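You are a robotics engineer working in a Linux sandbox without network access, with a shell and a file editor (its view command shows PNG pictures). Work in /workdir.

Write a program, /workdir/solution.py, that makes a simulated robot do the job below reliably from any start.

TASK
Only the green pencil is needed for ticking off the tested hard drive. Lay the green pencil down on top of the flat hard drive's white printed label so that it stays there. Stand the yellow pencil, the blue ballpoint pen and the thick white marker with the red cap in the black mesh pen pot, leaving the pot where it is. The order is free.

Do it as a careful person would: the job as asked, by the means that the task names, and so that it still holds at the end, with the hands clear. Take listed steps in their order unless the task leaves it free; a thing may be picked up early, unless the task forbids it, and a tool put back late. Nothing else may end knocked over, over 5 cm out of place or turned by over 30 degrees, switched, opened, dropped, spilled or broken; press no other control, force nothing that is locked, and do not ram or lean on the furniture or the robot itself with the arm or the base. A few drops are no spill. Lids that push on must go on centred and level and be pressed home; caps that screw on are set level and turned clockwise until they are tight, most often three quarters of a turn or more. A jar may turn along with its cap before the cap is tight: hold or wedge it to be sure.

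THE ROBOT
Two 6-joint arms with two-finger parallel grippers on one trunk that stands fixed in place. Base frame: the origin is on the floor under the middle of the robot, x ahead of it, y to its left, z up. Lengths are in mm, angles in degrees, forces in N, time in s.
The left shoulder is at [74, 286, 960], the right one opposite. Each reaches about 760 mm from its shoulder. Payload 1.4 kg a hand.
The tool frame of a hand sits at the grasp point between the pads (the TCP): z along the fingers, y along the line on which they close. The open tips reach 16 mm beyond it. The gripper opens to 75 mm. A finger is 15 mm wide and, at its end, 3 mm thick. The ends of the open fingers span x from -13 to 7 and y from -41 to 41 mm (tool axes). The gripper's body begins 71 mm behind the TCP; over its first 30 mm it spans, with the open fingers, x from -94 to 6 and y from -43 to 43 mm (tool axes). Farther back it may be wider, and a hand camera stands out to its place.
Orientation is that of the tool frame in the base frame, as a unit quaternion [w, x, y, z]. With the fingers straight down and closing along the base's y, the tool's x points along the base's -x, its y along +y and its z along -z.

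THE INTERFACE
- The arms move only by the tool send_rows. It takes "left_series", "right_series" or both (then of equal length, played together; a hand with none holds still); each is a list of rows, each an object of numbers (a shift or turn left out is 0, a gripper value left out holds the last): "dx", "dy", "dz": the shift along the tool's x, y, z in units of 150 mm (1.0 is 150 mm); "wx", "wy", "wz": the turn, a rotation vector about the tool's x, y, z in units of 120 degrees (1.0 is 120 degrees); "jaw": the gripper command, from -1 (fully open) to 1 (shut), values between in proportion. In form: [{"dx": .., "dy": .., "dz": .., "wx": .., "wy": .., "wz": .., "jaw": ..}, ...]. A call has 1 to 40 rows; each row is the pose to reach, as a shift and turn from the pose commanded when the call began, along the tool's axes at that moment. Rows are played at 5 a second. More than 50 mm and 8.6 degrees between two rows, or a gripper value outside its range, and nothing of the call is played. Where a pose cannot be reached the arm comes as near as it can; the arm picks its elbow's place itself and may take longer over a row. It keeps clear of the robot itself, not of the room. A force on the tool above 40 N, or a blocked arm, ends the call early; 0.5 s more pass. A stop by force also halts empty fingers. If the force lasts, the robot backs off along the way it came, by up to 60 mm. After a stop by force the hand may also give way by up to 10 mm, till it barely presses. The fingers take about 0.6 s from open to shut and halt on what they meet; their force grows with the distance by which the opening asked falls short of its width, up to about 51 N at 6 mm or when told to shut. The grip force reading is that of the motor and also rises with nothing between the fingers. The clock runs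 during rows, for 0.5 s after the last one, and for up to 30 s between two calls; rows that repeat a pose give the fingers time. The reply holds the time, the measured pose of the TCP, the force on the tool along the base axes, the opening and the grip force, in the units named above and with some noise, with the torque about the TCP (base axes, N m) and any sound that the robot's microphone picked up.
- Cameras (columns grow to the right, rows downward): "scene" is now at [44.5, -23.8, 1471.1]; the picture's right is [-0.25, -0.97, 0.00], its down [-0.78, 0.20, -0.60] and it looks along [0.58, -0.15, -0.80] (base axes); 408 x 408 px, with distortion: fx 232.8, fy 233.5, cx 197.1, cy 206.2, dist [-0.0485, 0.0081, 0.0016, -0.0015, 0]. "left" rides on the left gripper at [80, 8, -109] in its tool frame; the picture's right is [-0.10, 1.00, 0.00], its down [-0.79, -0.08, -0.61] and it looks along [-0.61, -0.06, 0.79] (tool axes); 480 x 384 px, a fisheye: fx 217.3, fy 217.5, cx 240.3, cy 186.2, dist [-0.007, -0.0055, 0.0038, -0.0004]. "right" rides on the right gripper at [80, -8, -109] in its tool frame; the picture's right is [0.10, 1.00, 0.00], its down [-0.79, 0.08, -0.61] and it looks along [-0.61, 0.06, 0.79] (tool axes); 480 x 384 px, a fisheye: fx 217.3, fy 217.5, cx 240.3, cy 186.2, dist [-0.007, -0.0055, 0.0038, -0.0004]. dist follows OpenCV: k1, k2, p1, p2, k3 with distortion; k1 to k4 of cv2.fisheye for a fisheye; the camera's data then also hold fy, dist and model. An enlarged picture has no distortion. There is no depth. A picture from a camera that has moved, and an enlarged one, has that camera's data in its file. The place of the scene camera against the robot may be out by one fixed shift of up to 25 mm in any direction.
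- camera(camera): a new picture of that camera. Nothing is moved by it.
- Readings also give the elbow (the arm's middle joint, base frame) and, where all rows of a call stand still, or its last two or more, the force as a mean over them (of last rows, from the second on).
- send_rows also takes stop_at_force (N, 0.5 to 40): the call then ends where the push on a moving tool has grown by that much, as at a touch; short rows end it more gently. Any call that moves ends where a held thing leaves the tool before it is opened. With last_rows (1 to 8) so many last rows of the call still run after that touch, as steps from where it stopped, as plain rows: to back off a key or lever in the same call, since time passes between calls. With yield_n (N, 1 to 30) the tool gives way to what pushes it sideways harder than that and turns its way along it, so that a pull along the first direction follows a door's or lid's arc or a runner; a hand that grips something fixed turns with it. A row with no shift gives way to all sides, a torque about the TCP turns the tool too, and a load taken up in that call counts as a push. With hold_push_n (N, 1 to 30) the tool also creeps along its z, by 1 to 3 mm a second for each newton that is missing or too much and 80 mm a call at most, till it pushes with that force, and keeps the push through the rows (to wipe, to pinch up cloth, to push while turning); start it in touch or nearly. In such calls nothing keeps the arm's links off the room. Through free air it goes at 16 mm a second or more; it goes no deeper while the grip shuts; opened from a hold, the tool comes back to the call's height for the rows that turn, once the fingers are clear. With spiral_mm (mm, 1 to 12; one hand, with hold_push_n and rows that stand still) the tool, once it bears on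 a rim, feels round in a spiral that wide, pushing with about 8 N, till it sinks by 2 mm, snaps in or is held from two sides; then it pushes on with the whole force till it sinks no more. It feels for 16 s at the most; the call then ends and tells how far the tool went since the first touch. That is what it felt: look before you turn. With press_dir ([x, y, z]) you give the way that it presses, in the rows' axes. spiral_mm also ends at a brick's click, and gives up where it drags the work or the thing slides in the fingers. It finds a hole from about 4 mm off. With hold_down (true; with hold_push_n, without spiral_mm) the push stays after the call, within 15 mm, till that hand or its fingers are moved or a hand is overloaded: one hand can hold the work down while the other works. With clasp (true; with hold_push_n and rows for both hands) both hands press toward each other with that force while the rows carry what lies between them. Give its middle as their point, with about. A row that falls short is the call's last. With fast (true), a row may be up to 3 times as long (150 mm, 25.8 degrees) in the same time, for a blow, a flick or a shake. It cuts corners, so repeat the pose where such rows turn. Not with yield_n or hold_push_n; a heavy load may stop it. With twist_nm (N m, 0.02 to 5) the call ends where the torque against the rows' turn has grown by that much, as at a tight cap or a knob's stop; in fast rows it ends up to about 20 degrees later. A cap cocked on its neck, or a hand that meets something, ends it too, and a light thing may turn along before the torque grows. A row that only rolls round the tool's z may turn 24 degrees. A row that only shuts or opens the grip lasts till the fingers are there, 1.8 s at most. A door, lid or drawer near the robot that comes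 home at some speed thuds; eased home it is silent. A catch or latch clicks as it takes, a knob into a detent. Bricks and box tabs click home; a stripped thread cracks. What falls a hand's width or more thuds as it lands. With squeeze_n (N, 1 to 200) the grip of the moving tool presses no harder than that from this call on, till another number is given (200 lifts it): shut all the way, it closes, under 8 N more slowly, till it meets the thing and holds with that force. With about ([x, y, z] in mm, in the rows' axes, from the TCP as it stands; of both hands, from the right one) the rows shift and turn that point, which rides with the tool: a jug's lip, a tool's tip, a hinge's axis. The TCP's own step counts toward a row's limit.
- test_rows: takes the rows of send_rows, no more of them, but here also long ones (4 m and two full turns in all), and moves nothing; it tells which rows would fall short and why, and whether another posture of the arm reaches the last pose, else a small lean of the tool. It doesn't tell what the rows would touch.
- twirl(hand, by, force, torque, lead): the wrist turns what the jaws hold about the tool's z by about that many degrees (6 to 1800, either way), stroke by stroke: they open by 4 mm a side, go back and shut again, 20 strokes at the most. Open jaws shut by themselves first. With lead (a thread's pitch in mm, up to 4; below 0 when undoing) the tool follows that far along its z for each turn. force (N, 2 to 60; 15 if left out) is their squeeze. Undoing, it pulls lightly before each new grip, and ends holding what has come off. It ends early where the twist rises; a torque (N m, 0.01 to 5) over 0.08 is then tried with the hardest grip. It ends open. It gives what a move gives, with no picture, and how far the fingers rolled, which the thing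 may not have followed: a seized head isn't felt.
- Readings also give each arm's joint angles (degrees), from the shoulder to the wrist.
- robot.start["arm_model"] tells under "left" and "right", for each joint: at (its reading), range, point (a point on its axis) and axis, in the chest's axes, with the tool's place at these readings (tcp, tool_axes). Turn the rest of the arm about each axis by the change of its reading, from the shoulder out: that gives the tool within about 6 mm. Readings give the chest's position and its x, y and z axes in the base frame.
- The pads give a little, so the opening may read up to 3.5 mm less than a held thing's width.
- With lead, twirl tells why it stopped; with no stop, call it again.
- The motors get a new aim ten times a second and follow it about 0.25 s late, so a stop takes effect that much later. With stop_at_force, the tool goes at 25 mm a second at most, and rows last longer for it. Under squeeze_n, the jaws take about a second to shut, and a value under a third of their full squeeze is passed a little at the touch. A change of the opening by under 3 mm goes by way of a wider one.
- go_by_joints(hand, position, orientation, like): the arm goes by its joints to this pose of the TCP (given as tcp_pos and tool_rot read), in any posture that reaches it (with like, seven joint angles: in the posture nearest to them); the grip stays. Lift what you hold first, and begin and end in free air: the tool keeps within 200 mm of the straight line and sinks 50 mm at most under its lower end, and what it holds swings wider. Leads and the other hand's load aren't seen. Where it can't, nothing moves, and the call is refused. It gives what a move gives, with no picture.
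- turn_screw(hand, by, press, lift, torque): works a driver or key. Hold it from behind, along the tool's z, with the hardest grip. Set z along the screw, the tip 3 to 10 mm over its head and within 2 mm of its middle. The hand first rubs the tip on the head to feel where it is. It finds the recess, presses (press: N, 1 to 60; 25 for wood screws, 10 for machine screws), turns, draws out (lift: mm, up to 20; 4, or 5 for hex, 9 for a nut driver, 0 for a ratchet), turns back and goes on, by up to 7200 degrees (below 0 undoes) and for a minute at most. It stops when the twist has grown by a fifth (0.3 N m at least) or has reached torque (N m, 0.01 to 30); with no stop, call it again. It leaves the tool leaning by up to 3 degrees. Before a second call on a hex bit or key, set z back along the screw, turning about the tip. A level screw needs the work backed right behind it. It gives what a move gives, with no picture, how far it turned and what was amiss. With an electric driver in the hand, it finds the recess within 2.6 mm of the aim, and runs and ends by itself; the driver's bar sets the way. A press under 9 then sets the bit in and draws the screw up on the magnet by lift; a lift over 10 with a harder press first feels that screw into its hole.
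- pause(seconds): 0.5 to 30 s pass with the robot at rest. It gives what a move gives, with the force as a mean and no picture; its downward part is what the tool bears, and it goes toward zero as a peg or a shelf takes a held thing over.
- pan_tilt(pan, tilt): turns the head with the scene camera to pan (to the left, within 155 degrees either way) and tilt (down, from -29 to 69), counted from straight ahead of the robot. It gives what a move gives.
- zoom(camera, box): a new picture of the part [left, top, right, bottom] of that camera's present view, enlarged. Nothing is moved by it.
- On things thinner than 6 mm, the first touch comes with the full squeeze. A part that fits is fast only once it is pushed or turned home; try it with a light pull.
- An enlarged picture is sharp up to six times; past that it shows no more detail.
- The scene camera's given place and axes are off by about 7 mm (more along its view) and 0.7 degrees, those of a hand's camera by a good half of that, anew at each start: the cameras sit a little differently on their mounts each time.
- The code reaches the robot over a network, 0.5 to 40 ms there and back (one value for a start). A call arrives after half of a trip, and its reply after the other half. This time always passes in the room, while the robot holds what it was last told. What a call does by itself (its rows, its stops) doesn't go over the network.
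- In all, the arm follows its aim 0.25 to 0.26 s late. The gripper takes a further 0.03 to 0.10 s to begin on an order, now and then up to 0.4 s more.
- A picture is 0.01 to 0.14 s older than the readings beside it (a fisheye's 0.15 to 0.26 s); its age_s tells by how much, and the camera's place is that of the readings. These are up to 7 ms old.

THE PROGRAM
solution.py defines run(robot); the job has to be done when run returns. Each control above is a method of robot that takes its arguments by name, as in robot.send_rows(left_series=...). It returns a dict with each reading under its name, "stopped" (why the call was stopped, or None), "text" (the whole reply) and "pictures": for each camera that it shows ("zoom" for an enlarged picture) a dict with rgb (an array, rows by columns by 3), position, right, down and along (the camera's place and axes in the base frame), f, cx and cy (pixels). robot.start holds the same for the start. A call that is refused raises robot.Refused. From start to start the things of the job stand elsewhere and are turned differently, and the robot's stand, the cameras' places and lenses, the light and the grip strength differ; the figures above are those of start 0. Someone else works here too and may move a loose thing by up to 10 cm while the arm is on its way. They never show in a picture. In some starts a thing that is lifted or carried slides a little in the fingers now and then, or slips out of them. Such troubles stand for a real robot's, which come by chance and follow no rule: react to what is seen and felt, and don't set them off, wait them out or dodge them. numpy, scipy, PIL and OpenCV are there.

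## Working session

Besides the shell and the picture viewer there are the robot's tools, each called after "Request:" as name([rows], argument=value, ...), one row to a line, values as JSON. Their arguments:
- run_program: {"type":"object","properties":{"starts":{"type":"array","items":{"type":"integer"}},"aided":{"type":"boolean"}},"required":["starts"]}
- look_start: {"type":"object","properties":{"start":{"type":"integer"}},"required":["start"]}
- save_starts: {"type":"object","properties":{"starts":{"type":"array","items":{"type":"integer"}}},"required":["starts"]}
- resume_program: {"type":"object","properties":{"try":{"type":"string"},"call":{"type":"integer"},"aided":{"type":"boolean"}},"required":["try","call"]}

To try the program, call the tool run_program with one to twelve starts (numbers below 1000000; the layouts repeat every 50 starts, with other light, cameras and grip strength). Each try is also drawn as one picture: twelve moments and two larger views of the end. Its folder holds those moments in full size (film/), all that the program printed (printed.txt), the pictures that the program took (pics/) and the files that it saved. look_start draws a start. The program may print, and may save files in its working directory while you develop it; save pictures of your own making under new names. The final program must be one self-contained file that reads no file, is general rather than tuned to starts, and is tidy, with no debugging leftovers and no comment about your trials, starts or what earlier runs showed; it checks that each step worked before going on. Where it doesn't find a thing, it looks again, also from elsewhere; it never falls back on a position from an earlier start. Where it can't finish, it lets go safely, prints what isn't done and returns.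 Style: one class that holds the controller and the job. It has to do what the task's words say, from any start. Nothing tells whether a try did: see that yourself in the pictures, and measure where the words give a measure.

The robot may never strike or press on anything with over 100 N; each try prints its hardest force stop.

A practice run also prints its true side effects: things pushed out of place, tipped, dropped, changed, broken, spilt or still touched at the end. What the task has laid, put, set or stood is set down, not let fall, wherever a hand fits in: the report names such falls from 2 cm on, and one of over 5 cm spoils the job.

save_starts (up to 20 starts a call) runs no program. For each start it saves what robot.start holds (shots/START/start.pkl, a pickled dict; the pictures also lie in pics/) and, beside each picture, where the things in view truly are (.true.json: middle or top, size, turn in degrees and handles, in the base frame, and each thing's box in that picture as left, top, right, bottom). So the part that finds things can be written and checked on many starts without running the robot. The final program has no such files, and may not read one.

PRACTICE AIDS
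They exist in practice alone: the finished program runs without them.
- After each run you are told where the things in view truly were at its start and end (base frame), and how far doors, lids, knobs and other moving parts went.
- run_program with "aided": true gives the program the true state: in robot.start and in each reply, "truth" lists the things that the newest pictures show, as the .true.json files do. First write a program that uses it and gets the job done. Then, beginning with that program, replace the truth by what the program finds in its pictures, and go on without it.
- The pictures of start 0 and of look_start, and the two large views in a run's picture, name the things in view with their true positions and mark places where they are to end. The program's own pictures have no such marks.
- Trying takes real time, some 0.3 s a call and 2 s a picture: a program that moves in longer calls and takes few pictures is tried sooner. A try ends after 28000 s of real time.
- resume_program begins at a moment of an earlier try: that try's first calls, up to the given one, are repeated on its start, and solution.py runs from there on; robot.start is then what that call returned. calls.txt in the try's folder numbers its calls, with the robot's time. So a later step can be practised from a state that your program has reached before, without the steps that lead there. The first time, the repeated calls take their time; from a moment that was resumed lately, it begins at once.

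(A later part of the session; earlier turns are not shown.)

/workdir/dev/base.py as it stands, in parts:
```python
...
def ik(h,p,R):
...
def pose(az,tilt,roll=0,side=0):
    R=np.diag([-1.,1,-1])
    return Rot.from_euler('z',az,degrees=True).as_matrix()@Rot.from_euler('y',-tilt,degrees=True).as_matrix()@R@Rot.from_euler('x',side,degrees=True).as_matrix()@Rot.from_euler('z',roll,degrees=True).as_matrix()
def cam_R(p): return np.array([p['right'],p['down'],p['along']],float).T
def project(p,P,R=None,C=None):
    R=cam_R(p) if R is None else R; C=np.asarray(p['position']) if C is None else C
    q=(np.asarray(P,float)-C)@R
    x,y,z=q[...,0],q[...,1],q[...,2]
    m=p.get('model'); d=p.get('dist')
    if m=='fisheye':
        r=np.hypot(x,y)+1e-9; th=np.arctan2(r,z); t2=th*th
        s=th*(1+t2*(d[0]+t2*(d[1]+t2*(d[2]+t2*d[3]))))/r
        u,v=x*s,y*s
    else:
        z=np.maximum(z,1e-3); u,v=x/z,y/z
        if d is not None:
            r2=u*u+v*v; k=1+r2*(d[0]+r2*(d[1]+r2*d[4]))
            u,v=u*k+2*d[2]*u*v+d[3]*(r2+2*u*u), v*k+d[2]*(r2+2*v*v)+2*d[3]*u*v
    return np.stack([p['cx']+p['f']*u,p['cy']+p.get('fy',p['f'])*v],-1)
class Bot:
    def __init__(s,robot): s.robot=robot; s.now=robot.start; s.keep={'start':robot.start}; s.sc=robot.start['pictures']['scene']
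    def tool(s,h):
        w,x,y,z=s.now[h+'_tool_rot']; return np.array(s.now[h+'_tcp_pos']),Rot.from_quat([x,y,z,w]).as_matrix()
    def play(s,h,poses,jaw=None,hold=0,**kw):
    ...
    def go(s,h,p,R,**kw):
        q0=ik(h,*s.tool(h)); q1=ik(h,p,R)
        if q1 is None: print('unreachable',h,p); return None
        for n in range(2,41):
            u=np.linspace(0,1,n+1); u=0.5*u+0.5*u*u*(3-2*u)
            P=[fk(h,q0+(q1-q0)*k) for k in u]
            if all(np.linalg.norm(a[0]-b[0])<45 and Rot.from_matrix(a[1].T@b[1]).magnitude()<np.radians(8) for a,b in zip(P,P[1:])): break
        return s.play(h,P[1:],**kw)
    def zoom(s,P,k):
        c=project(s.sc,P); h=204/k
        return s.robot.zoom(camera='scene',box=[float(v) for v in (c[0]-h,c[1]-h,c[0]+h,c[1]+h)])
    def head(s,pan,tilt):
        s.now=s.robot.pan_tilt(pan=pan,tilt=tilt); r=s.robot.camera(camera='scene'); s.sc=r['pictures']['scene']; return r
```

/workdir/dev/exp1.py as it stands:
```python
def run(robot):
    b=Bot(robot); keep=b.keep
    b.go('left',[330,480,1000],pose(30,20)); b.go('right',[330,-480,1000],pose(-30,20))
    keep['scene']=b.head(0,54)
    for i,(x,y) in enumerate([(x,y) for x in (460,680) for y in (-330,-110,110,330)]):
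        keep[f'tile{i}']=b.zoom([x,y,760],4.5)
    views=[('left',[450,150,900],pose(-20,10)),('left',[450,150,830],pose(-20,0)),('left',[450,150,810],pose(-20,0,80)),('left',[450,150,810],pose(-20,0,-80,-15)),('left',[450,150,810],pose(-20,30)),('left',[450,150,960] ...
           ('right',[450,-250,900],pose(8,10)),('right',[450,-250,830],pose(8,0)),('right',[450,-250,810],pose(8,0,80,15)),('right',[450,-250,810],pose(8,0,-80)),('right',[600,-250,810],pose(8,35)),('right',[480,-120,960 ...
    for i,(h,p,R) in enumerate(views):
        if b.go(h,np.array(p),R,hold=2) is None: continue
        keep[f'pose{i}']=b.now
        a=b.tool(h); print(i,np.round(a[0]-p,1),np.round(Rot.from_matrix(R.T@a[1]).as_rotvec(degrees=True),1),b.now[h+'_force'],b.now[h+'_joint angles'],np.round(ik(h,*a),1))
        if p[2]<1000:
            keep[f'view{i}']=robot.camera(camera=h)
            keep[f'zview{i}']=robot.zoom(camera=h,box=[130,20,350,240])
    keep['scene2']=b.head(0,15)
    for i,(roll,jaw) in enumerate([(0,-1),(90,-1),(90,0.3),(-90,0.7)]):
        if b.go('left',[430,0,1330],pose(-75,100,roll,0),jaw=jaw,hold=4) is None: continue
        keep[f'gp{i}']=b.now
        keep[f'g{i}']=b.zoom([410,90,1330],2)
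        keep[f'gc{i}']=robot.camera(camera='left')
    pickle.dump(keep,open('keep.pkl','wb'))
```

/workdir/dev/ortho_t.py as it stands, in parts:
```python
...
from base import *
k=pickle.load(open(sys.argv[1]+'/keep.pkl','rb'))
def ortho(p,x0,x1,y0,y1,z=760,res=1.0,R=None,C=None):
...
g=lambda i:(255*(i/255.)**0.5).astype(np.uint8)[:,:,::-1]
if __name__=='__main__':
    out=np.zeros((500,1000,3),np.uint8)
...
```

View /workdir/view/a.png

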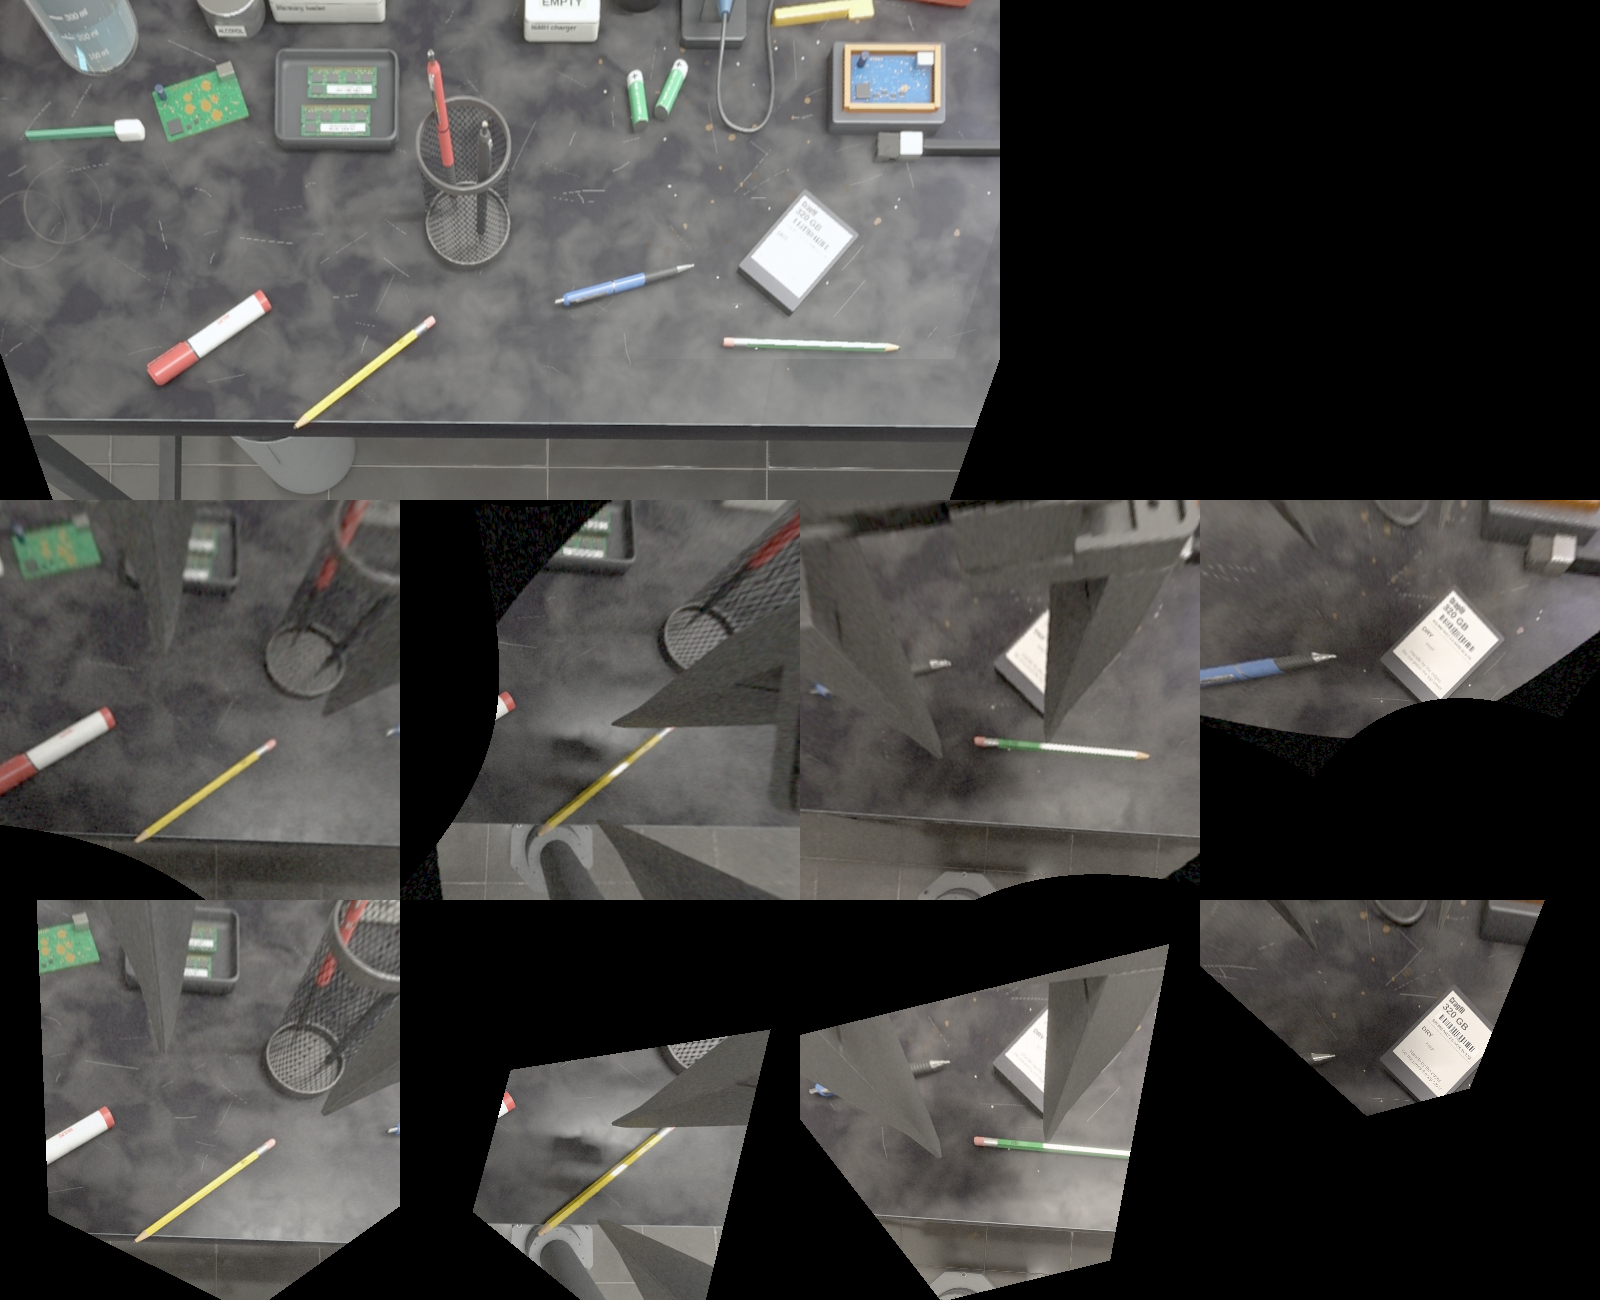

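```bash
cd /workdir; cat > dev/reg_t.py <<'E'
import sys,time; sys.path.insert(0,'dev')
from base import *
from scipy.optimize import least_squares
np.set_printoptions(precision=1,suppress=True,linewidth=200)
X0,Y0,NX,NY=280.,-600.,560,1200
GX,GY=np.meshgrid(X0+np.arange(NX),Y0+np.arange(NY),indexing='ij')
def warp(p,z,R,C,sl=np.s_[:,:]):
    P=np.stack([GX[sl],GY[sl],np.full_like(GX[sl],z)],-1)
    uv=project(p,P,R,C).astype(np.float32)
    h,w=p['rgb'].shape[:2]
    ok=(uv[...,0]>1)&(uv[...,0]<w-2)&(uv[...,1]>1)&(uv[...,1]<h-2)
    d=P-C; n=np.linalg.norm(d,axis=-1)
    ok&=(d@R[:,2])>n*np.cos(np.radians(60))
    return cv2.remap(p['rgb'].astype(np.float32),uv[...,0],uv[...,1],cv2.INTER_LINEAR),ok,uv,n
def blur(a,s): return cv2.GaussianBlur(a,(0,0),s)
def texture(rgb,ok):
    g=np.log(rgb.mean(-1)+8); m=ok.astype(np.float32)
    f=lambda a,s: blur(a*m,s)/(blur(m,s)+1e-4)
    b=f(g,1.5)-f(g,6)
    return (b/np.sqrt(f(b*b,6)+1e-4)*m).astype(np.float32)
def finger_mask(p,Rt,pt,w):
    m=np.zeros(p['rgb'].shape[:2],np.uint8)
    for sg in(-1,1):
        pts=[[x,sg*(w/2+y),z] for z,xs,t in[(19,(-13,9),6),(-30,(-45,10),20),(-62,(-94,12),34)] for x in xs for y in(-3,t)]
        cv2.fillConvexPoly(m,cv2.convexHull(project(p,pt+np.array(pts)@Rt.T).astype(np.int32)),1)
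    pts=[[x,y,z] for z in(-60,-90) for x in(-94,10) for y in(-70,70)]
    cv2.fillConvexPoly(m,cv2.convexHull(project(p,pt+np.array(pts)@Rt.T).astype(np.int32)),1)
    return m
def register(p,ref,Rt,pt,w,z=760.,verbose=False):
    R0,C0=cam_R(p),np.array(p['position']); x=np.zeros(6)
    fm=finger_mask(p,Rt,pt,w)
    cam=lambda x:(lambda Q:(Q@R0,pt+Q@(C0-pt)+x[3:]))(Rot.from_rotvec(x[:3],degrees=True).as_matrix())
    rng=np.random.default_rng(0)
    for S,H in((50,22),(10,16),(4,16)):
        R,C=cam(x)
        img,ok,uv,n=warp(p,z,R,C)
        ok&=(cv2.remap(fm,uv[...,0],uv[...,1],cv2.INTER_NEAREST)==0)&(n<2.3*(C[2]-z))
        T=texture(img,ok); full=cv2.blur(ok.astype(np.float32),(2*H,2*H))>0.85
        A=[];B=[];Q=[]
        for i in range(H+S,NX-H-S,H):
            for j in range(H+S,NY-H-S,H):
                if not full[i,j]: continue
                c=cv2.matchTemplate(ref[i-H-S:i+H+S+1,j-H-S:j+H+S+1],T[i-H:i+H+1,j-H:j+H+1],cv2.TM_CCORR_NORMED)
                a,b=np.unravel_index(np.argmax(c),c.shape)
                if 0<a<2*S and 0<b<2*S and c[a,b]>0.35:
                    sub=lambda l,m,r:0.5*(l-r)/(l-2*m+r-1e-9)
                    A.append([i,j]);B.append([i+a-S+sub(*c[a-1:a+2,b]),j+b-S+sub(*c[a,b-1:b+2])]);Q.append(c[a,b])
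        A=np.array(A);B=np.array(B)
        if len(A)<6: return None
        M,inl=cv2.estimateAffine2D(A.astype(np.float32),B.astype(np.float32),ransacReprojThreshold=6 if S>20 else 4)
        inl=inl.ravel()>0 if S>5 else np.ones(len(A),bool)
        rays=(np.c_[A+[X0,Y0],np.full(len(A),z)]-C)@R
        def res(x):
            R,C=cam(x); d=rays[inl]@R.T
            e=C[:2]+d[:,:2]*((z-C[2])/d[:,2:])-(B[inl]+[X0,Y0])
            return np.r_[e.ravel(),x[:3]/5,x[3:]/30]
        r=least_squares(res,x,loss='cauchy',f_scale=3 if S>20 else 0.8); x=r.x
        e=np.hypot(*r.fun[:-6].reshape(-1,2).T)
        if verbose: print('    ',S,len(A),inl.sum(),(e<1.2).sum(),np.median(e),x)
    sd=np.sqrt(np.diag(np.linalg.inv(r.jac.T@r.jac)))*0.6
    return x,(e<1.2).sum(),len(A),sd
if __name__=='__main__':
    k=pickle.load(open(sys.argv[1]+'/keep.pkl','rb'))
    ref=np.zeros((NX,NY),np.float32);W=np.zeros((NX,NY),np.float32)
    for i in range(8):
        p=k[f'tile{i}']['pictures']['zoom']; img,ok,_,_=warp(p,760,cam_R(p),np.array(p['position']))
        w=cv2.distanceTransform(ok.astype(np.uint8),cv2.DIST_L2,3); ref+=texture(img,ok)*w;W+=w
    ref/=W+1e-6
    for i in range(14):
        if f'view{i}' not in k: continue
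        h='left' if i<7 else 'right'; r=k[f'pose{i}']
        w,x,y,z=r[h+'_tool_rot']; R=Rot.from_quat([x,y,z,w]).as_matrix(); t=np.array(r[h+'_tcp_pos'])
        for p in (k[f'view{i}']['pictures'][h],k[f'zview{i}']['pictures']['zoom']):
            t0=time.time(); o=register(p,ref,R,t,75); print(i,h,p.get('model','zoom   '),o and f'{o[0]} {o[1]}/{o[2]} sd {o[3]}',round(time.time()-t0,1))
E
python3 dev/reg_t.py runs/006_start4;python3 dev/reg_t.py runs/006_start11
```

```text
0 left fisheye [-1.8 -5.7  1.3  2.7 -5.1  2.1] 294/532 sd [0.  0.  0.  0.1 0.1 0.1] 1.1
0 left zoom    [-1.9 -5.9  1.2  1.9 -4.9  0.8] 212/290 sd [0.  0.  0.  0.1 0.1 0.1] 0.7
1 left fisheye [-1.6 -6.2  1.3  1.8 -3.9 -4.5] 179/276 sd [0.  0.  0.  0.1 0.1 0.1] 0.7
1 left zoom    [-1.8 -5.9  1.   1.7 -3.5 -4.7] 79/121 sd [0.1 0.1 0.1 0.2 0.2 0.2] 0.4
2 left fisheye [-2.5 -5.5  1.2 -3.8 -7.9 -1.7] 72/108 sd [0.2 0.1 0.1 0.2 0.2 0.2] 0.8
2 left zoom    [-3.1 -5.8  1.2 -3.5 -7.6 -3.3] 37/61 sd [0.2 0.2 0.1 0.3 0.2 0.4] 0.4
3 left fisheye [-1.4 -4.9  1.4 -0.  -1.1  1.8] 88/141 sd [0.1 0.1 0.1 0.2 0.2 0.2] 0.6
3 left zoom    [-2.  -5.7  1.1 -0.3 -0.5  0.4] 82/100 sd [0.1 0.1 0.1 0.2 0.1 0.3] 0.7
4 left fisheye [-2.4 -6.   1.2  0.  -4.  12.2] 93/123 sd [0.1 0.1 0.1 0.2 0.2 0.1] 0.7
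4 left zoom    [-2.3 -5.6  1.2  0.3 -4.4 11.8] 79/94 sd [0.1 0.1 0.1 0.2 0.2 0.2] 0.4
5 left fisheye [-2.  -5.6  1.4  2.4 -4.5  6.6] 367/744 sd [0.  0.  0.  0.1 0.1 0.1] 1.3
5 left zoom    [-2.  -5.6  1.3  2.  -4.4  6.1] 347/498 sd [0.  0.  0.  0.1 0.1 0.1] 0.9
7 right fisheye [-0.1  1.3  3.6 -2.6  0.3  6. ] 301/572 sd [0.  0.  0.  0.1 0.1 0.1] 1.2
7 right zoom    [-0.1  1.4  3.7 -2.7 -0.4  5.9] 252/351 sd [0.  0.  0.  0.1 0.1 0.1] 0.7
8 right fisheye [ 0.6  1.4  3.5 -0.5  0.4  5.9] 216/309 sd [0.  0.1 0.  0.1 0.1 0.1] 0.8
8 right zoom    [ 0.9  1.3  3.7 -0.6 -0.5  5.3] 89/126 sd [0.1 0.1 0.1 0.2 0.2 0.3] 0.5
9 right fisheye [ 0.4  2.6  3.6 -4.9  2.6  4.7] 125/162 sd [0.1 0.1 0.  0.1 0.2 0.2] 0.6
9 right zoom    [ 0.3  2.7  3.6 -5.4  2.3  4.2] 59/76 sd [0.1 0.1 0.1 0.3 0.3 0.4] 0.4
10 right fisheye [ 1.2  1.6  3.9 -1.4  2.6  3.5] 87/136 sd [0.1 0.1 0.1 0.2 0.2 0.2] 0.6
10 right zoom    [ 1.   1.9  3.6 -0.9  2.4  3.5] 50/72 sd [0.2 0.3 0.1 0.3 0.2 0.4] 0.5
11 right fisheye [-1.8  0.9  3.8 -5.8  0.9  2.1] 89/133 sd [0.1 0.1 0.1 0.2 0.2 0.1] 0.5
11 right zoom    [-1.7  1.2  3.9 -5.5  0.2  1.9] 54/78 sd [0.1 0.1 0.1 0.2 0.3 0.2] 0.4
12 right fisheye [-1.2  1.1  3.7 -1.7 -1.5  4.2] 422/730 sd [0.  0.  0.  0.1 0.1 0.1] 1.2
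12 right zoom    [-1.2  1.1  3.7 -1.3 -1.8  3.6] 420/520 sd [0.  0.  0.  0.1 0.1 0.1] 0.8
0 left fisheye [-0.3  1.3  0.5  1.8 31.7  4.1] 230/553 sd [0.  0.  0.  0.1 0.1 0.1] 1.1
0 left zoom    [-0.2  1.2  0.7  0.5 30.9  3.9] 236/354 sd [0.  0.  0.  0.1 0.2 0.2] 0.6
1 left fisheye [-0.5  0.9  0.6  3.6 31.3  4. ] 147/292 sd [0.  0.1 0.  0.1 0.1 0.1] 0.7
1 left zoom    [-0.6  0.9  0.5  3.4 31.2  3.1] 84/122 sd [0.1 0.1 0.1 0.2 0.2 0.3] 0.6
2 left fisheye [-0.1  1.7  0.8  8.  32.8  2.5] 68/115 sd [0.1 0.1 0.  0.2 0.2 0.2] 0.5
2 left zoom    [-0.2 -5.2  1.6  2.8 32.4 -0.3] 20/42 sd [0.4 0.8 0.1 0.7 0.4 0.7] 0.4
3 left fisheye [-0.1  0.6  0.6  0.6 25.   2. ] 137/183 sd [0.1 0.1 0.1 0.1 0.1 0.2] 0.6
3 left zoom    [-0.2  0.9  0.4  1.2 25.   1.6] 90/106 sd [0.1 0.1 0.1 0.2 0.1 0.3] 0.6
4 left fisheye [-0.2  1.5  0.1  0.1 31.9 -0.2] 78/125 sd [0.1 0.1 0.1 0.1 0.2 0.1] 0.7
4 left zoom    [-0.2  1.5 -0.  -0.4 31.8 -0.5] 63/92 sd [0.1 0.1 0.1 0.2 0.2 0.2] 0.5
5 left fisheye [-0.1  1.   0.3 -0.1 31.3  2.2] 296/718 sd [0.  0.  0.  0.1 0.1 0.1] 1.6
5 left zoom    [ 0.1  1.3  0.4 -0.8 30.5  3.1] 353/503 sd [0.  0.  0.  0.1 0.1 0.2] 0.8
7 right fisheye [ 2.   1.2 -4.   0.2 27.   4.6] 387/599 sd [0.  0.  0.  0.1 0.1 0.1] 1.0
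7 right zoom    [ 1.9  1.2 -4.  -0.1 26.6  4. ] 247/353 sd [0.  0.  0.  0.1 0.1 0.1] 0.6
8 right fisheye [ 1.1  1.1 -4.4  3.3 26.6  6.6] 211/326 sd [0.  0.  0.  0.1 0.1 0.1] 0.8
8 right zoom    [ 1.1  1.1 -4.5  2.8 26.1  6.4] 78/120 sd [0.1 0.1 0.1 0.2 0.2 0.2] 0.5
9 right fisheye [ 1.2 -0.1 -4.1  8.5 30.4  5.4] 111/160 sd [0.1 0.1 0.1 0.1 0.2 0.2] 0.6
9 right zoom    [ 1.4  0.3 -4.3  8.1 31.5  6.5] 67/86 sd [0.1 0.1 0.1 0.3 0.2 0.4] 0.4
10 right fisheye [ 0.6  1.3 -4.5  2.4 20.4  5.1] 113/158 sd [0.1 0.1 0.  0.1 0.2 0.2] 0.6
10 right zoom    [ 0.4  1.6 -4.3  2.8 20.   5.4] 53/81 sd [0.2 0.3 0.1 0.3 0.2 0.4] 0.4
11 right fisheye [ 3.4  1.7 -2.5 -2.8 28.3  0.6] 96/125 sd [0.1 0.1 0.1 0.1 0.1 0.1] 0.5
11 right zoom    [ 3.6  1.8 -2.3 -2.5 27.8 -0. ] 56/85 sd [0.1 0.1 0.1 0.2 0.2 0.2] 0.5
12 right fisheye [ 1.9  2.  -3.7 -2.6 21.2  2.4] 444/707 sd [0.  0.  0.  0.1 0.1 0.1] 1.6
12 right zoom    [ 1.7  2.1 -3.7 -2.5 21.1  2.1] 418/501 sd [0.  0.  0.  0.1 0.1 0.1] 1.0
```

```bash
cd /workdir
cat > dev/exp2.py <<'E'
def quat(R):
    x,y,z,w=Rot.from_matrix(R).as_quat(); return [float(w),float(x),float(y),float(z)]
def run(robot):
    b=Bot(robot); keep=b.keep
    for h,s in(('left',1),('right',-1)):
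        b.now=robot.go_by_joints(hand=h,position=[470,s*450,1170],orientation=quat(pose(s*15,100)))
    keep['scene']=b.head(0,52); keep['park']=b.now
    for h in('left','right'):
        keep['tips'+h]=robot.zoom(camera=h,box=[155,85,325,255])
    uv=project(b.sc,np.array([[x,y,760.] for x in(290,800) for y in(-560,580)]))
    size=408*b.sc['f']/1050; lo,hi=np.maximum(uv.min(0),0),np.minimum(uv.max(0),407)
    n=np.ceil((hi-lo)/(size*0.94)).astype(int); i=0
    for u in np.linspace(lo[0],hi[0]-size,n[0]):
        for v in np.linspace(lo[1],hi[1]-size,n[1]):
            keep[f'tile{i}']=robot.zoom(camera='scene',box=[float(u),float(v),float(u+size),float(v+size)]); i+=1
    T=[t for k in keep.values() for t in k.get('truth',[])]
    pot=np.array([t for t in T if t['name']=='pen pot'][0]['centre'])
    keep['pot']=b.zoom(pot+[0,0,15],6)
    for h,az in(('left',-60),('right',65)):
        d=np.array([np.cos(np.radians(az)),np.sin(np.radians(az)),0])
        p=pot-170*d; p[2]=1000
        for tilt in(30,40,50,60):
            if ik(h,p,pose(az,tilt)) is not None: break
        if b.go(h,p,pose(az,tilt),hold=2) is None: continue
        keep['pose'+h]=b.now; keep['view'+h]=r=robot.camera(camera=h)
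        c=project(r['pictures'][h],pot+[0,0,30]); c=np.clip(c,[75,75],[404,308])
        keep['zview'+h]=robot.zoom(camera=h,box=[float(v) for v in(c[0]-75,c[1]-75,c[0]+75,c[1]+75)])
        b.go(h,np.array([470,np.sign(-az)*450,1170]),pose(np.sign(-az)*15,100))
    pickle.dump(keep,open('keep.pkl','wb'))
E
cat dev/base.py dev/exp2.py > solution.py; python3 -c "
from solution import *
print(ik('left',[470,450,1170],pose(15,100)))"
```

```text
[ 23.37272499 -16.58853834 129.82802871 -33.34501208  -8.24463222
  -1.46402804]
```

Request:
run_program(starts=[1,2,5,8,14,15,19,24,27,28], aided=true)

```text
start 1: the program ran to its end; ended at 21 s after 25 calls; force stops 0; side effects: none; picture: runs/007_start1/film.png
truly, at the start (base frame, mm): pencil middle [440.0, -310.0, 764.0], turned 86.0 degrees; hard drive middle [583.0, -244.0, 764.0], turned 167.0 degrees; pencil middle [429.0, -21.0, 764.0], turned 78.0 degrees; pot of pens top [617.0, -22.0, 764.0], turned 174.0 degrees; pen middle [511.0, -83.0, 765.0], turned 79.0 degrees; marker pen middle [481.0, 155.0, 769.0], turned -180.0 degrees; pen middle [604.0, 4.0, 835.0], turned -66.0 degrees; pen pot middle [617.0, -22.0, 809.0], turned 174.0 degrees; pen middle [628.0, -48.0, 835.0], turned 110.0 degrees; laptop fan wheel middle [499.0, -704.0, 785.0], turned to 0.0 degrees (shut 0.0, open 360.0); memory module middle [696.0, 162.0, 765.0], turned -90.0 degrees; antistatic tray middle [715.0, 160.0, 767.0], turned -90.0 degrees
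truly, at the end (base frame, mm): pencil middle [440.0, -310.0, 764.0], turned 86.0 degrees; hard drive middle [583.0, -244.0, 764.0], turned 167.0 degrees; pencil middle [429.0, -21.0, 764.0], turned 78.0 degrees; pot of pens top [617.0, -22.0, 764.0], turned 174.0 degrees; pen middle [511.0, -83.0, 765.0], turned 79.0 degrees; marker pen middle [481.0, 155.0, 769.0], turned -180.0 degrees; dust brush middle [674.0, -442.0, 765.0], turned 90.0 degrees; solder reel middle [638.0, -618.0, 793.0], turned -90.0 degrees; cleaning swab middle [685.0, 412.0, 763.0], turned -87.0 degrees; laptop fan wheel middle [499.0, -704.0, 785.0], turned to 0.0 degrees (shut 0.0, open 360.0)
truly, parts that move: laptop fan wheel turns from 0 (shut) to 360 (open) degrees: 0 at the start, 0 to 0 on the way, 0 at the end; caddy screw turns from 0 (shut) to 720 (open) degrees: 0 at the start, 0 to 0 on the way, 0 at the end; memory test key slides from 0 (shut) to 2 (open) mm: -0 at the start, -0 to -0 on the way, -0 at the end; second contact spring slides from 0 (shut) to 2 (open) mm: -0 at the start, -0 to -0 on the way, -0 at the end

start 2: the program ran to its end; ended at 21 s after 25 calls; force stops 0; side effects: none; picture: runs/007_start2/film.png
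truly, at the start (base frame, mm): pencil middle [593.0, -284.0, 764.0], turned 35.0 degrees; hard drive middle [667.0, -122.0, 764.0], turned 87.0 degrees; pencil middle [498.0, 81.0, 764.0], turned 92.0 degrees; pot of pens top [642.0, 224.0, 764.0], turned 126.0 degrees; pen middle [585.0, -22.0, 765.0], turned 104.0 degrees; marker pen middle [497.0, 256.0, 769.0], turned -35.0 degrees; pen middle [630.0, 199.0, 835.0], turned 62.0 degrees; pen pot middle [642.0, 224.0, 809.0], turned 126.0 degrees; pen middle [653.0, 251.0, 835.0], turned -114.0 degrees; laptop fan wheel middle [549.0, -655.0, 785.0], turned to 0.0 degrees (shut 0.0, open 360.0)
truly, at the end (base frame, mm): pencil middle [593.0, -284.0, 764.0], turned 35.0 degrees; hard drive middle [667.0, -122.0, 764.0], turned 87.0 degrees; pencil middle [498.0, 81.0, 764.0], turned 92.0 degrees; pot of pens top [642.0, 224.0, 764.0], turned 126.0 degrees; pen middle [585.0, -22.0, 765.0], turned 104.0 degrees; marker pen middle [497.0, 256.0, 769.0], turned -35.0 degrees; pen middle [653.0, 251.0, 835.0], turned -114.0 degrees; pen middle [630.0, 199.0, 835.0], turned 62.0 degrees; laptop fan wheel middle [549.0, -655.0, 785.0], turned to 0.0 degrees (shut 0.0, open 360.0)
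truly, parts that move: laptop fan wheel turns from 0 (shut) to 360 (open) degrees: 0 at the start, 0 to 0 on the way, 0 at the end; battery lock slider slides from 0 (shut) to 3 (open) mm: 0 at the start, 0 to 0 on the way, 0 at the end; first contact spring slides from 0 (shut) to 2 (open) mm: -0 at the start, -0 to -0 on the way, -0 at the end; second contact spring slides from 0 (shut) to 2 (open) mm: -0 at the start, -0 to -0 on the way, -0 at the end; memory test key slides from 0 (shut) to 2 (open) mm: -0 at the start, -0 to -0 on the way, -0 at the end

start 5: the program ran to its end; ended at 20 s after 25 calls; force stops 0; side effects: none; picture: runs/007_start5/film.png
truly, at the start (base frame, mm): pencil middle [604.0, -232.0, 764.0], turned 13.0 degrees; hard drive middle [680.0, -53.0, 764.0], turned -82.0 degrees; pencil middle [494.0, 68.0, 764.0], turned -59.0 degrees; pot of pens top [659.0, 75.0, 764.0], turned -69.0 degrees; pen middle [565.0, -23.0, 765.0], turned -90.0 degrees; marker pen middle [599.0, 236.0, 769.0], turned 57.0 degrees; pen middle [642.0, 52.0, 835.0], turned 51.0 degrees; pen middle [677.0, 96.0, 835.0], turned -133.0 degrees; pen pot middle [659.0, 75.0, 809.0], turned -69.0 degrees; laptop fan wheel middle [549.0, -655.0, 785.0], turned to 0.0 degrees (shut 0.0, open 360.0); memory module middle [746.0, 212.0, 765.0], turned -90.0 degrees
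truly, at the end (base frame, mm): pencil middle [604.0, -232.0, 764.0], turned 13.0 degrees; hard drive middle [680.0, -53.0, 764.0], turned -82.0 degrees; pencil middle [494.0, 68.0, 764.0], turned -59.0 degrees; pot of pens top [659.0, 75.0, 764.0], turned -69.0 degrees; pen middle [565.0, -23.0, 765.0], turned -90.0 degrees; marker pen middle [599.0, 236.0, 769.0], turned 57.0 degrees; laptop fan wheel middle [549.0, -655.0, 785.0], turned to 0.0 degrees (shut 0.0, open 360.0); solder reel middle [688.0, -568.0, 793.0], turned -90.0 degrees
truly, parts that move: laptop fan wheel turns from 0 (shut) to 360 (open) degrees: 0 at the start, 0 to 0 on the way, 0 at the end; battery lock slider slides from 0 (shut) to 3 (open) mm: 0 at the start, 0 to 0 on the way, 0 at the end; caddy screw turns from 0 (shut) to 720 (open) degrees: 0 at the start, 0 to 0 on the way, 0 at the end; memory test key slides from 0 (shut) to 2 (open) mm: -0 at the start, -0 to -0 on the way, -0 at the end; second contact spring slides from 0 (shut) to 2 (open) mm: -0 at the start, -0 to -0 on the way, -0 at the end; first contact spring slides from 0 (shut) to 2 (open) mm: -0 at the start, -0 to -0 on the way, -0 at the end; brass wool slides from 0 (shut) to 11 (open) mm: -0 at the start, -0 to -0 on the way, -0 at the end

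start 8: the program ran to its end; ended at 21 s after 25 calls; force stops 0; side effects: none; picture: runs/007_start8/film.png
truly, at the start (base frame, mm): pencil middle [482.0, -276.0, 764.0], turned -66.0 degrees; hard drive middle [595.0, -220.0, 764.0], turned -142.0 degrees; pencil middle [480.0, 189.0, 764.0], turned -81.0 degrees; pen middle [444.0, -1.0, 765.0], turned 58.0 degrees; marker pen middle [573.0, 267.0, 769.0], turned -114.0 degrees; pen middle [548.0, 122.0, 835.0], turned -73.0 degrees; pen middle [568.0, 68.0, 835.0], turned 111.0 degrees; pen pot middle [557.0, 95.0, 809.0], turned -9.0 degrees
truly, at the end (base frame, mm): pencil middle [482.0, -276.0, 764.0], turned -66.0 degrees; hard drive middle [595.0, -220.0, 764.0], turned -142.0 degrees; pencil middle [480.0, 189.0, 764.0], turned -81.0 degrees; pot of pens top [557.0, 95.0, 764.0], turned -9.0 degrees; pen middle [444.0, -1.0, 765.0], turned 58.0 degrees; marker pen middle [573.0, 267.0, 769.0], turned -114.0 degrees; solder reel middle [638.0, -568.0, 793.0], turned -90.0 degrees; laptop fan wheel middle [499.0, -654.0, 785.0], turned to 0.0 degrees (shut 0.0, open 360.0); dust brush middle [674.0, -392.0, 765.0], turned 90.0 degrees
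truly, parts that move: laptop fan wheel turns from 0 (shut) to 360 (open) degrees: 0 at the start, 0 to 0 on the way, 0 at the end; first control key slides from 0 (shut) to 3 (open) mm: -0 at the start, -0 to -0 on the way, -0 at the end; caddy screw turns from 0 (shut) to 720 (open) degrees: 0 at the start, 0 to 0 on the way, 0 at the end; caddy screw turns from 0 (shut) to 720 (open) degrees: 0 at the start, 0 to 0 on the way, 0 at the end; menu key slides from 0 (shut) to 3 (open) mm: -0 at the start, -0 to -0 on the way, -0 at the end; alt key slides from 0 (shut) to 3 (open) mm: -0 at the start, -0 to -0 on the way, -0 at the end; caddy screw turns from 0 (shut) to 720 (open) degrees: 0 at the start, 0 to 0 on the way, 0 at the end; first contact spring slides from 0 (shut) to 2 (open) mm: -0 at the start, -0 to -0 on the way, -0 at the end

start 14: the program ran to its end; ended at 20 s after 25 calls; force stops 0; side effects: none; picture: runs/007_start14/film.png
truly, at the start (base frame, mm): pencil middle [540.0, -275.0, 764.0], turned -129.0 degrees; hard drive middle [590.0, -60.0, 764.0], turned -39.0 degrees; pencil middle [478.0, 144.0, 764.0], turned 86.0 degrees; pot of pens top [606.0, 118.0, 764.0], turned -178.0 degrees; pen middle [589.0, 37.0, 765.0], turned 178.0 degrees; marker pen middle [536.0, 375.0, 769.0], turned -176.0 degrees; pen middle [590.0, 142.0, 835.0], turned -58.0 degrees; laptop fan wheel middle [499.0, -654.0, 785.0], turned to 0.0 degrees (shut 0.0, open 360.0); pen middle [620.0, 93.0, 835.0], turned 118.0 degrees; pen pot middle [606.0, 118.0, 809.0], turned -178.0 degrees; solder reel middle [638.0, -568.0, 793.0], turned -90.0 degrees
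truly, at the end (base frame, mm): pencil middle [540.0, -275.0, 764.0], turned -129.0 degrees; hard drive middle [590.0, -60.0, 764.0], turned -39.0 degrees; pencil middle [478.0, 144.0, 764.0], turned 86.0 degrees; pot of pens top [606.0, 118.0, 764.0], turned -178.0 degrees; pen middle [589.0, 37.0, 765.0], turned 178.0 degrees; marker pen middle [536.0, 375.0, 769.0], turned -176.0 degrees; solder reel middle [638.0, -568.0, 793.0], turned -90.0 degrees; laptop fan wheel middle [499.0, -654.0, 785.0], turned to 0.0 degrees (shut 0.0, open 360.0); dust brush middle [674.0, -392.0, 765.0], turned 90.0 degrees; space key middle [711.0, -584.0, 776.0], slid to -0.0 (shut 0.0, open 3.0); blue power board middle [730.0, -330.0, 779.0], turned -90.0 degrees; drive caddy middle [616.0, -694.0, 785.0], turned -96.0 degrees
truly, parts that move: laptop fan wheel turns from 0 (shut) to 360 (open) degrees: 0 at the start, 0 to 0 on the way, 0 at the end; first control key slides from 0 (shut) to 3 (open) mm: -0 at the start, -0 to -0 on the way, -0 at the end; space key slides from 0 (shut) to 3 (open) mm: -0 at the start, -0 to -0 on the way, -0 at the end; first shift key slides from 0 (shut) to 3 (open) mm: -0 at the start, -0 to -0 on the way, -0 at the end; battery lock slider slides from 0 (shut) to 3 (open) mm: 0 at the start, 0 to 0 on the way, 0 at the end; caddy screw turns from 0 (shut) to 720 (open) degrees: 0 at the start, 0 to 0 on the way, 0 at the end; caddy screw turns from 0 (shut) to 720 (open) degrees: 0 at the start, 0 to 0 on the way, 0 at the end; menu key slides from 0 (shut) to 3 (open) mm: -0 at the start, -0 to -0 on the way, -0 at the end

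start 15: the program ran to its end; ended at 21 s after 25 calls; force stops 0; side effects: none; picture: runs/007_start15/film.png
truly, at the start (base frame, mm): pencil middle [431.0, -169.0, 764.0], turned -118.0 degrees; hard drive middle [555.0, -272.0, 764.0], turned -27.0 degrees; pencil middle [450.0, 77.0, 764.0], turned 68.0 degrees; pot of pens top [594.0, 181.0, 764.0], turned -149.0 degrees; pen middle [564.0, -42.0, 765.0], turned 14.0 degrees; marker pen middle [493.0, 290.0, 769.0], turned -167.0 degrees; pen middle [568.0, 194.0, 835.0], turned -29.0 degrees; pen pot middle [594.0, 181.0, 809.0], turned -149.0 degrees; pen middle [618.0, 166.0, 835.0], turned 147.0 degrees; laptop fan wheel middle [499.0, -704.0, 785.0], turned to 0.0 degrees (shut 0.0, open 360.0); memory module middle [696.0, 162.0, 765.0], turned -90.0 degrees; solder reel middle [638.0, -618.0, 793.0], turned -90.0 degrees; antistatic tray middle [715.0, 160.0, 767.0], turned -90.0 degrees
truly, at the end (base frame, mm): pencil middle [431.0, -169.0, 764.0], turned -118.0 degrees; hard drive middle [555.0, -272.0, 764.0], turned -27.0 degrees; pencil middle [450.0, 77.0, 764.0], turned 68.0 degrees; pot of pens top [594.0, 181.0, 764.0], turned -149.0 degrees; pen middle [564.0, -42.0, 765.0], turned 14.0 degrees; marker pen middle [493.0, 290.0, 769.0], turned -167.0 degrees; pen middle [568.0, 194.0, 835.0], turned -29.0 degrees; pen middle [618.0, 166.0, 835.0], turned 147.0 degrees
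truly, parts that move: laptop fan wheel turns from 0 (shut) to 360 (open) degrees: 0 at the start, 0 to 0 on the way, 0 at the end; first contact spring slides from 0 (shut) to 2 (open) mm: -0 at the start, -0 to -0 on the way, -0 at the end; memory test key slides from 0 (shut) to 2 (open) mm: -0 at the start, -0 to -0 on the way, -0 at the end; second contact spring slides from 0 (shut) to 2 (open) mm: -0 at the start, -0 to -0 on the way, -0 at the end

start 19: the program ran to its end; ended at 21 s after 25 calls; force stops 0; side effects: none; picture: runs/007_start19/film.png
truly, at the start (base frame, mm): pencil middle [405.0, -237.0, 764.0], turned 131.0 degrees; hard drive middle [440.0, -75.0, 764.0], turned 11.0 degrees; pencil middle [365.0, 159.0, 764.0], turned -98.0 degrees; pen middle [547.0, 20.0, 765.0], turned 91.0 degrees; marker pen middle [463.0, 372.0, 769.0], turned 104.0 degrees; pen middle [528.0, 153.0, 835.0], turned 52.0 degrees; pen middle [559.0, 200.0, 835.0], turned -124.0 degrees; pen pot middle [544.0, 176.0, 809.0], turned 116.0 degrees; memory module middle [646.0, 262.0, 765.0], turned -90.0 degrees; antistatic tray middle [665.0, 260.0, 767.0], turned -90.0 degrees; memory module middle [684.0, 256.0, 765.0], turned -90.0 degrees; green circuit board middle [666.0, 398.0, 765.0], turned -71.0 degrees
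truly, at the end (base frame, mm): pencil middle [405.0, -237.0, 764.0], turned 131.0 degrees; hard drive middle [440.0, -75.0, 764.0], turned 11.0 degrees; pencil middle [365.0, 159.0, 764.0], turned -98.0 degrees; pot of pens top [544.0, 176.0, 764.0], turned 116.0 degrees; pen middle [547.0, 20.0, 765.0], turned 91.0 degrees; marker pen middle [463.0, 372.0, 769.0], turned 104.0 degrees; solder reel middle [588.0, -518.0, 793.0], turned -90.0 degrees; laptop fan wheel middle [449.0, -604.0, 785.0], turned to 0.0 degrees (shut 0.0, open 360.0); pen middle [559.0, 200.0, 835.0], turned -124.0 degrees; cleaning swab middle [635.0, 512.0, 763.0], turned -87.0 degrees; drive caddy middle [566.0, -644.0, 785.0], turned -96.0 degrees; space key middle [661.0, -534.0, 776.0], slid to -0.0 (shut 0.0, open 3.0); dust brush middle [624.0, -342.0, 765.0], turned 90.0 degrees; flux remover beaker middle [735.0, 502.0, 823.0], turned -90.0 degrees; pen middle [528.0, 153.0, 835.0], turned 52.0 degrees
truly, parts that move: battery lock slider slides from 0 (shut) to 3 (open) mm: 0 at the start, 0 to 0 on the way, 0 at the end; laptop fan wheel turns from 0 (shut) to 360 (open) degrees: 0 at the start, 0 to 0 on the way, 0 at the end; alt key slides from 0 (shut) to 3 (open) mm: -0 at the start, -0 to -0 on the way, -0 at the end; menu key slides from 0 (shut) to 3 (open) mm: -0 at the start, -0 to -0 on the way, -0 at the end; first control key slides from 0 (shut) to 3 (open) mm: -0 at the start, -0 to -0 on the way, -0 at the end; space key slides from 0 (shut) to 3 (open) mm: -0 at the start, -0 to -0 on the way, -0 at the end; caddy screw turns from 0 (shut) to 720 (open) degrees: 0 at the start, 0 to 0 on the way, 0 at the end; caddy screw turns from 0 (shut) to 720 (open)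 degrees: 0 at the start, 0 to 0 on the way, 0 at the end

start 24: the program ran to its end; ended at 21 s after 25 calls; force stops 0; side effects: none; picture: runs/007_start24/film.png
truly, at the start (base frame, mm): pencil middle [451.0, -288.0, 764.0], turned 62.0 degrees; hard drive middle [550.0, -253.0, 764.0], turned 91.0 degrees; pencil middle [411.0, -34.0, 764.0], turned 165.0 degrees; pot of pens top [580.0, 78.0, 764.0], turned 149.0 degrees; pen middle [559.0, -55.0, 765.0], turned 57.0 degrees; marker pen middle [516.0, 167.0, 769.0], turned 10.0 degrees; pen middle [579.0, 50.0, 835.0], turned 85.0 degrees; pen middle [579.0, 107.0, 835.0], turned -91.0 degrees; pen pot middle [580.0, 78.0, 809.0], turned 149.0 degrees; rechargeable cell middle [666.0, -86.0, 767.0], turned -82.0 degrees; rechargeable cell middle [678.0, -119.0, 767.0], turned -113.0 degrees; dust brush middle [624.0, -392.0, 765.0], turned 90.0 degrees; blue power board middle [680.0, -330.0, 779.0], turned -90.0 degrees; board holder middle [680.0, -330.0, 770.0], turned -90.0 degrees; iron cord middle [720.0, -205.0, 771.0]
truly, at the end (base frame, mm): pencil middle [451.0, -288.0, 764.0], turned 62.0 degrees; hard drive middle [550.0, -253.0, 764.0], turned 91.0 degrees; pencil middle [411.0, -34.0, 764.0], turned 165.0 degrees; pot of pens top [580.0, 78.0, 764.0], turned 149.0 degrees; pen middle [559.0, -55.0, 765.0], turned 57.0 degrees; marker pen middle [516.0, 167.0, 769.0], turned 10.0 degrees; cleaning swab middle [635.0, 462.0, 763.0], turned -87.0 degrees; flux remover beaker middle [735.0, 452.0, 823.0], turned -90.0 degrees; solder reel middle [588.0, -568.0, 793.0], turned -90.0 degrees; dust brush middle [624.0, -392.0, 765.0], turned 90.0 degrees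; laptop fan wheel middle [449.0, -654.0, 785.0], turned to 0.0 degrees (shut 0.0, open 360.0); green circuit board middle [666.0, 348.0, 765.0], turned -71.0 degrees
truly, parts that move: battery lock slider slides from 0 (shut) to 3 (open) mm: 0 at the start, 0 to 0 on the way, 0 at the end; laptop fan wheel turns from 0 (shut) to 360 (open) degrees: 0 at the start, 0 to 0 on the way, 0 at the end; caddy screw turns from 0 (shut) to 720 (open) degrees: 0 at the start, 0 to 0 on the way, 0 at the end; memory test key slides from 0 (shut) to 2 (open) mm: -0 at the start, -0 to -0 on the way, -0 at the end; first contact spring slides from 0 (shut) to 2 (open) mm: -0 at the start, -0 to -0 on the way, -0 at the end; brass wool slides from 0 (shut) to 11 (open) mm: -0 at the start, -0 to -0 on the way, -0 at the end

start 27: the program ran to its end; ended at 22 s after 25 calls; force stops 0; side effects: none; picture: runs/007_start27/film.png
truly, at the start (base frame, mm): pencil middle [411.0, -122.0, 764.0], turned -83.0 degrees; hard drive middle [545.0, -89.0, 764.0], turned 53.0 degrees; pencil middle [455.0, 68.0, 764.0], turned 60.0 degrees; pot of pens top [524.0, 258.0, 764.0], turned -141.0 degrees; pen middle [617.0, 24.0, 765.0], turned -179.0 degrees; marker pen middle [502.0, 406.0, 769.0], turned 131.0 degrees; pen middle [497.0, 267.0, 835.0], turned -21.0 degrees; pen middle [550.0, 247.0, 835.0], turned 155.0 degrees; pen pot middle [524.0, 258.0, 809.0], turned -141.0 degrees; memory module middle [696.0, 262.0, 765.0], turned -90.0 degrees; antistatic tray middle [715.0, 260.0, 767.0], turned -90.0 degrees; rechargeable cell middle [716.0, -36.0, 767.0], turned -82.0 degrees
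truly, at the end (base frame, mm): pencil middle [411.0, -122.0, 764.0], turned -83.0 degrees; hard drive middle [545.0, -89.0, 764.0], turned 53.0 degrees; pencil middle [455.0, 68.0, 764.0], turned 60.0 degrees; pot of pens top [524.0, 258.0, 764.0], turned -141.0 degrees; pen middle [617.0, 24.0, 765.0], turned -179.0 degrees; marker pen middle [502.0, 406.0, 769.0], turned 131.0 degrees; pen middle [497.0, 267.0, 835.0], turned -21.0 degrees; pen middle [550.0, 247.0, 835.0], turned 155.0 degrees; pen pot middle [524.0, 258.0, 809.0], turned -141.0 degrees; laptop fan wheel middle [499.0, -604.0, 785.0], turned to 0.0 degrees (shut 0.0, open 360.0); solder reel middle [638.0, -518.0, 793.0], turned -90.0 degrees; cleaning swab middle [685.0, 512.0, 763.0], turned -87.0 degrees; drive caddy middle [617.0, -644.0, 785.0], turned -96.0 degrees; dust brush middle [674.0, -341.0, 765.0], turned 90.0 degrees
truly, parts that move: battery lock slider slides from 0 (shut) to 3 (open) mm: 0 at the start, 0 to 0 on the way, 0 at the end; laptop fan wheel turns from 0 (shut) to 360 (open) degrees: 0 at the start, 0 to 0 on the way, 0 at the end; caddy screw turns from 0 (shut) to 720 (open) degrees: 0 at the start, 0 to 0 on the way, 0 at the end; caddy screw turns from 0 (shut) to 720 (open) degrees: 0 at the start, 0 to 0 on the way, 0 at the end; caddy screw turns from 0 (shut) to 720 (open) degrees: 0 at the start, 0 to 0 on the way, 0 at the end

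start 28: the program ran to its end; ended at 20 s after 25 calls; force stops 0; side effects: none; picture: runs/007_start28/film.png
truly, at the start (base frame, mm): pencil middle [512.0, -344.0, 764.0], turned -176.0 degrees; hard drive middle [661.0, -240.0, 764.0], turned 31.0 degrees; pencil middle [511.0, 16.0, 764.0], turned 69.0 degrees; pot of pens top [620.0, 132.0, 764.0], turned 26.0 degrees; pen middle [634.0, -123.0, 765.0], turned 18.0 degrees; marker pen middle [623.0, 304.0, 769.0], turned 155.0 degrees; pen middle [597.0, 148.0, 835.0], turned -38.0 degrees; laptop fan wheel middle [549.0, -705.0, 785.0], turned to 0.0 degrees (shut 0.0, open 360.0); pen pot middle [620.0, 132.0, 809.0], turned 26.0 degrees; pen middle [645.0, 117.0, 835.0], turned 146.0 degrees; memory module middle [543.0, -840.0, 782.0], turned -96.0 degrees; solder reel middle [688.0, -618.0, 793.0], turned -90.0 degrees; memory module middle [553.0, -841.0, 786.0], turned -96.0 degrees; drive caddy middle [666.0, -744.0, 785.0], turned -96.0 degrees; laptop lid middle [584.0, -834.0, 764.0], turned to -0.0 degrees (shut 0.0, open 130.0)
truly, at the end (base frame, mm): pencil middle [512.0, -344.0, 764.0], turned -176.0 degrees; hard drive middle [661.0, -240.0, 764.0], turned 31.0 degrees; pencil middle [511.0, 16.0, 764.0], turned 69.0 degrees; pot of pens top [620.0, 132.0, 764.0], turned 26.0 degrees; pen middle [634.0, -123.0, 765.0], turned 18.0 degrees; marker pen middle [623.0, 304.0, 769.0], turned 155.0 degrees
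truly, parts that move: laptop fan wheel turns from 0 (shut) to 360 (open) degrees: 0 at the start, 0 to 0 on the way, 0 at the end; laptop lid turns from 0 (shut) to 130 (open) degrees: -0 at the start, -0 to -0 on the way, -0 at the end; first contact spring slides from 0 (shut) to 2 (open) mm: -0 at the start, -0 to -0 on the way, -0 at the end; second contact spring slides from 0 (shut) to 2 (open) mm: -0 at the start, -0 to -0 on the way, -0 at the end
```

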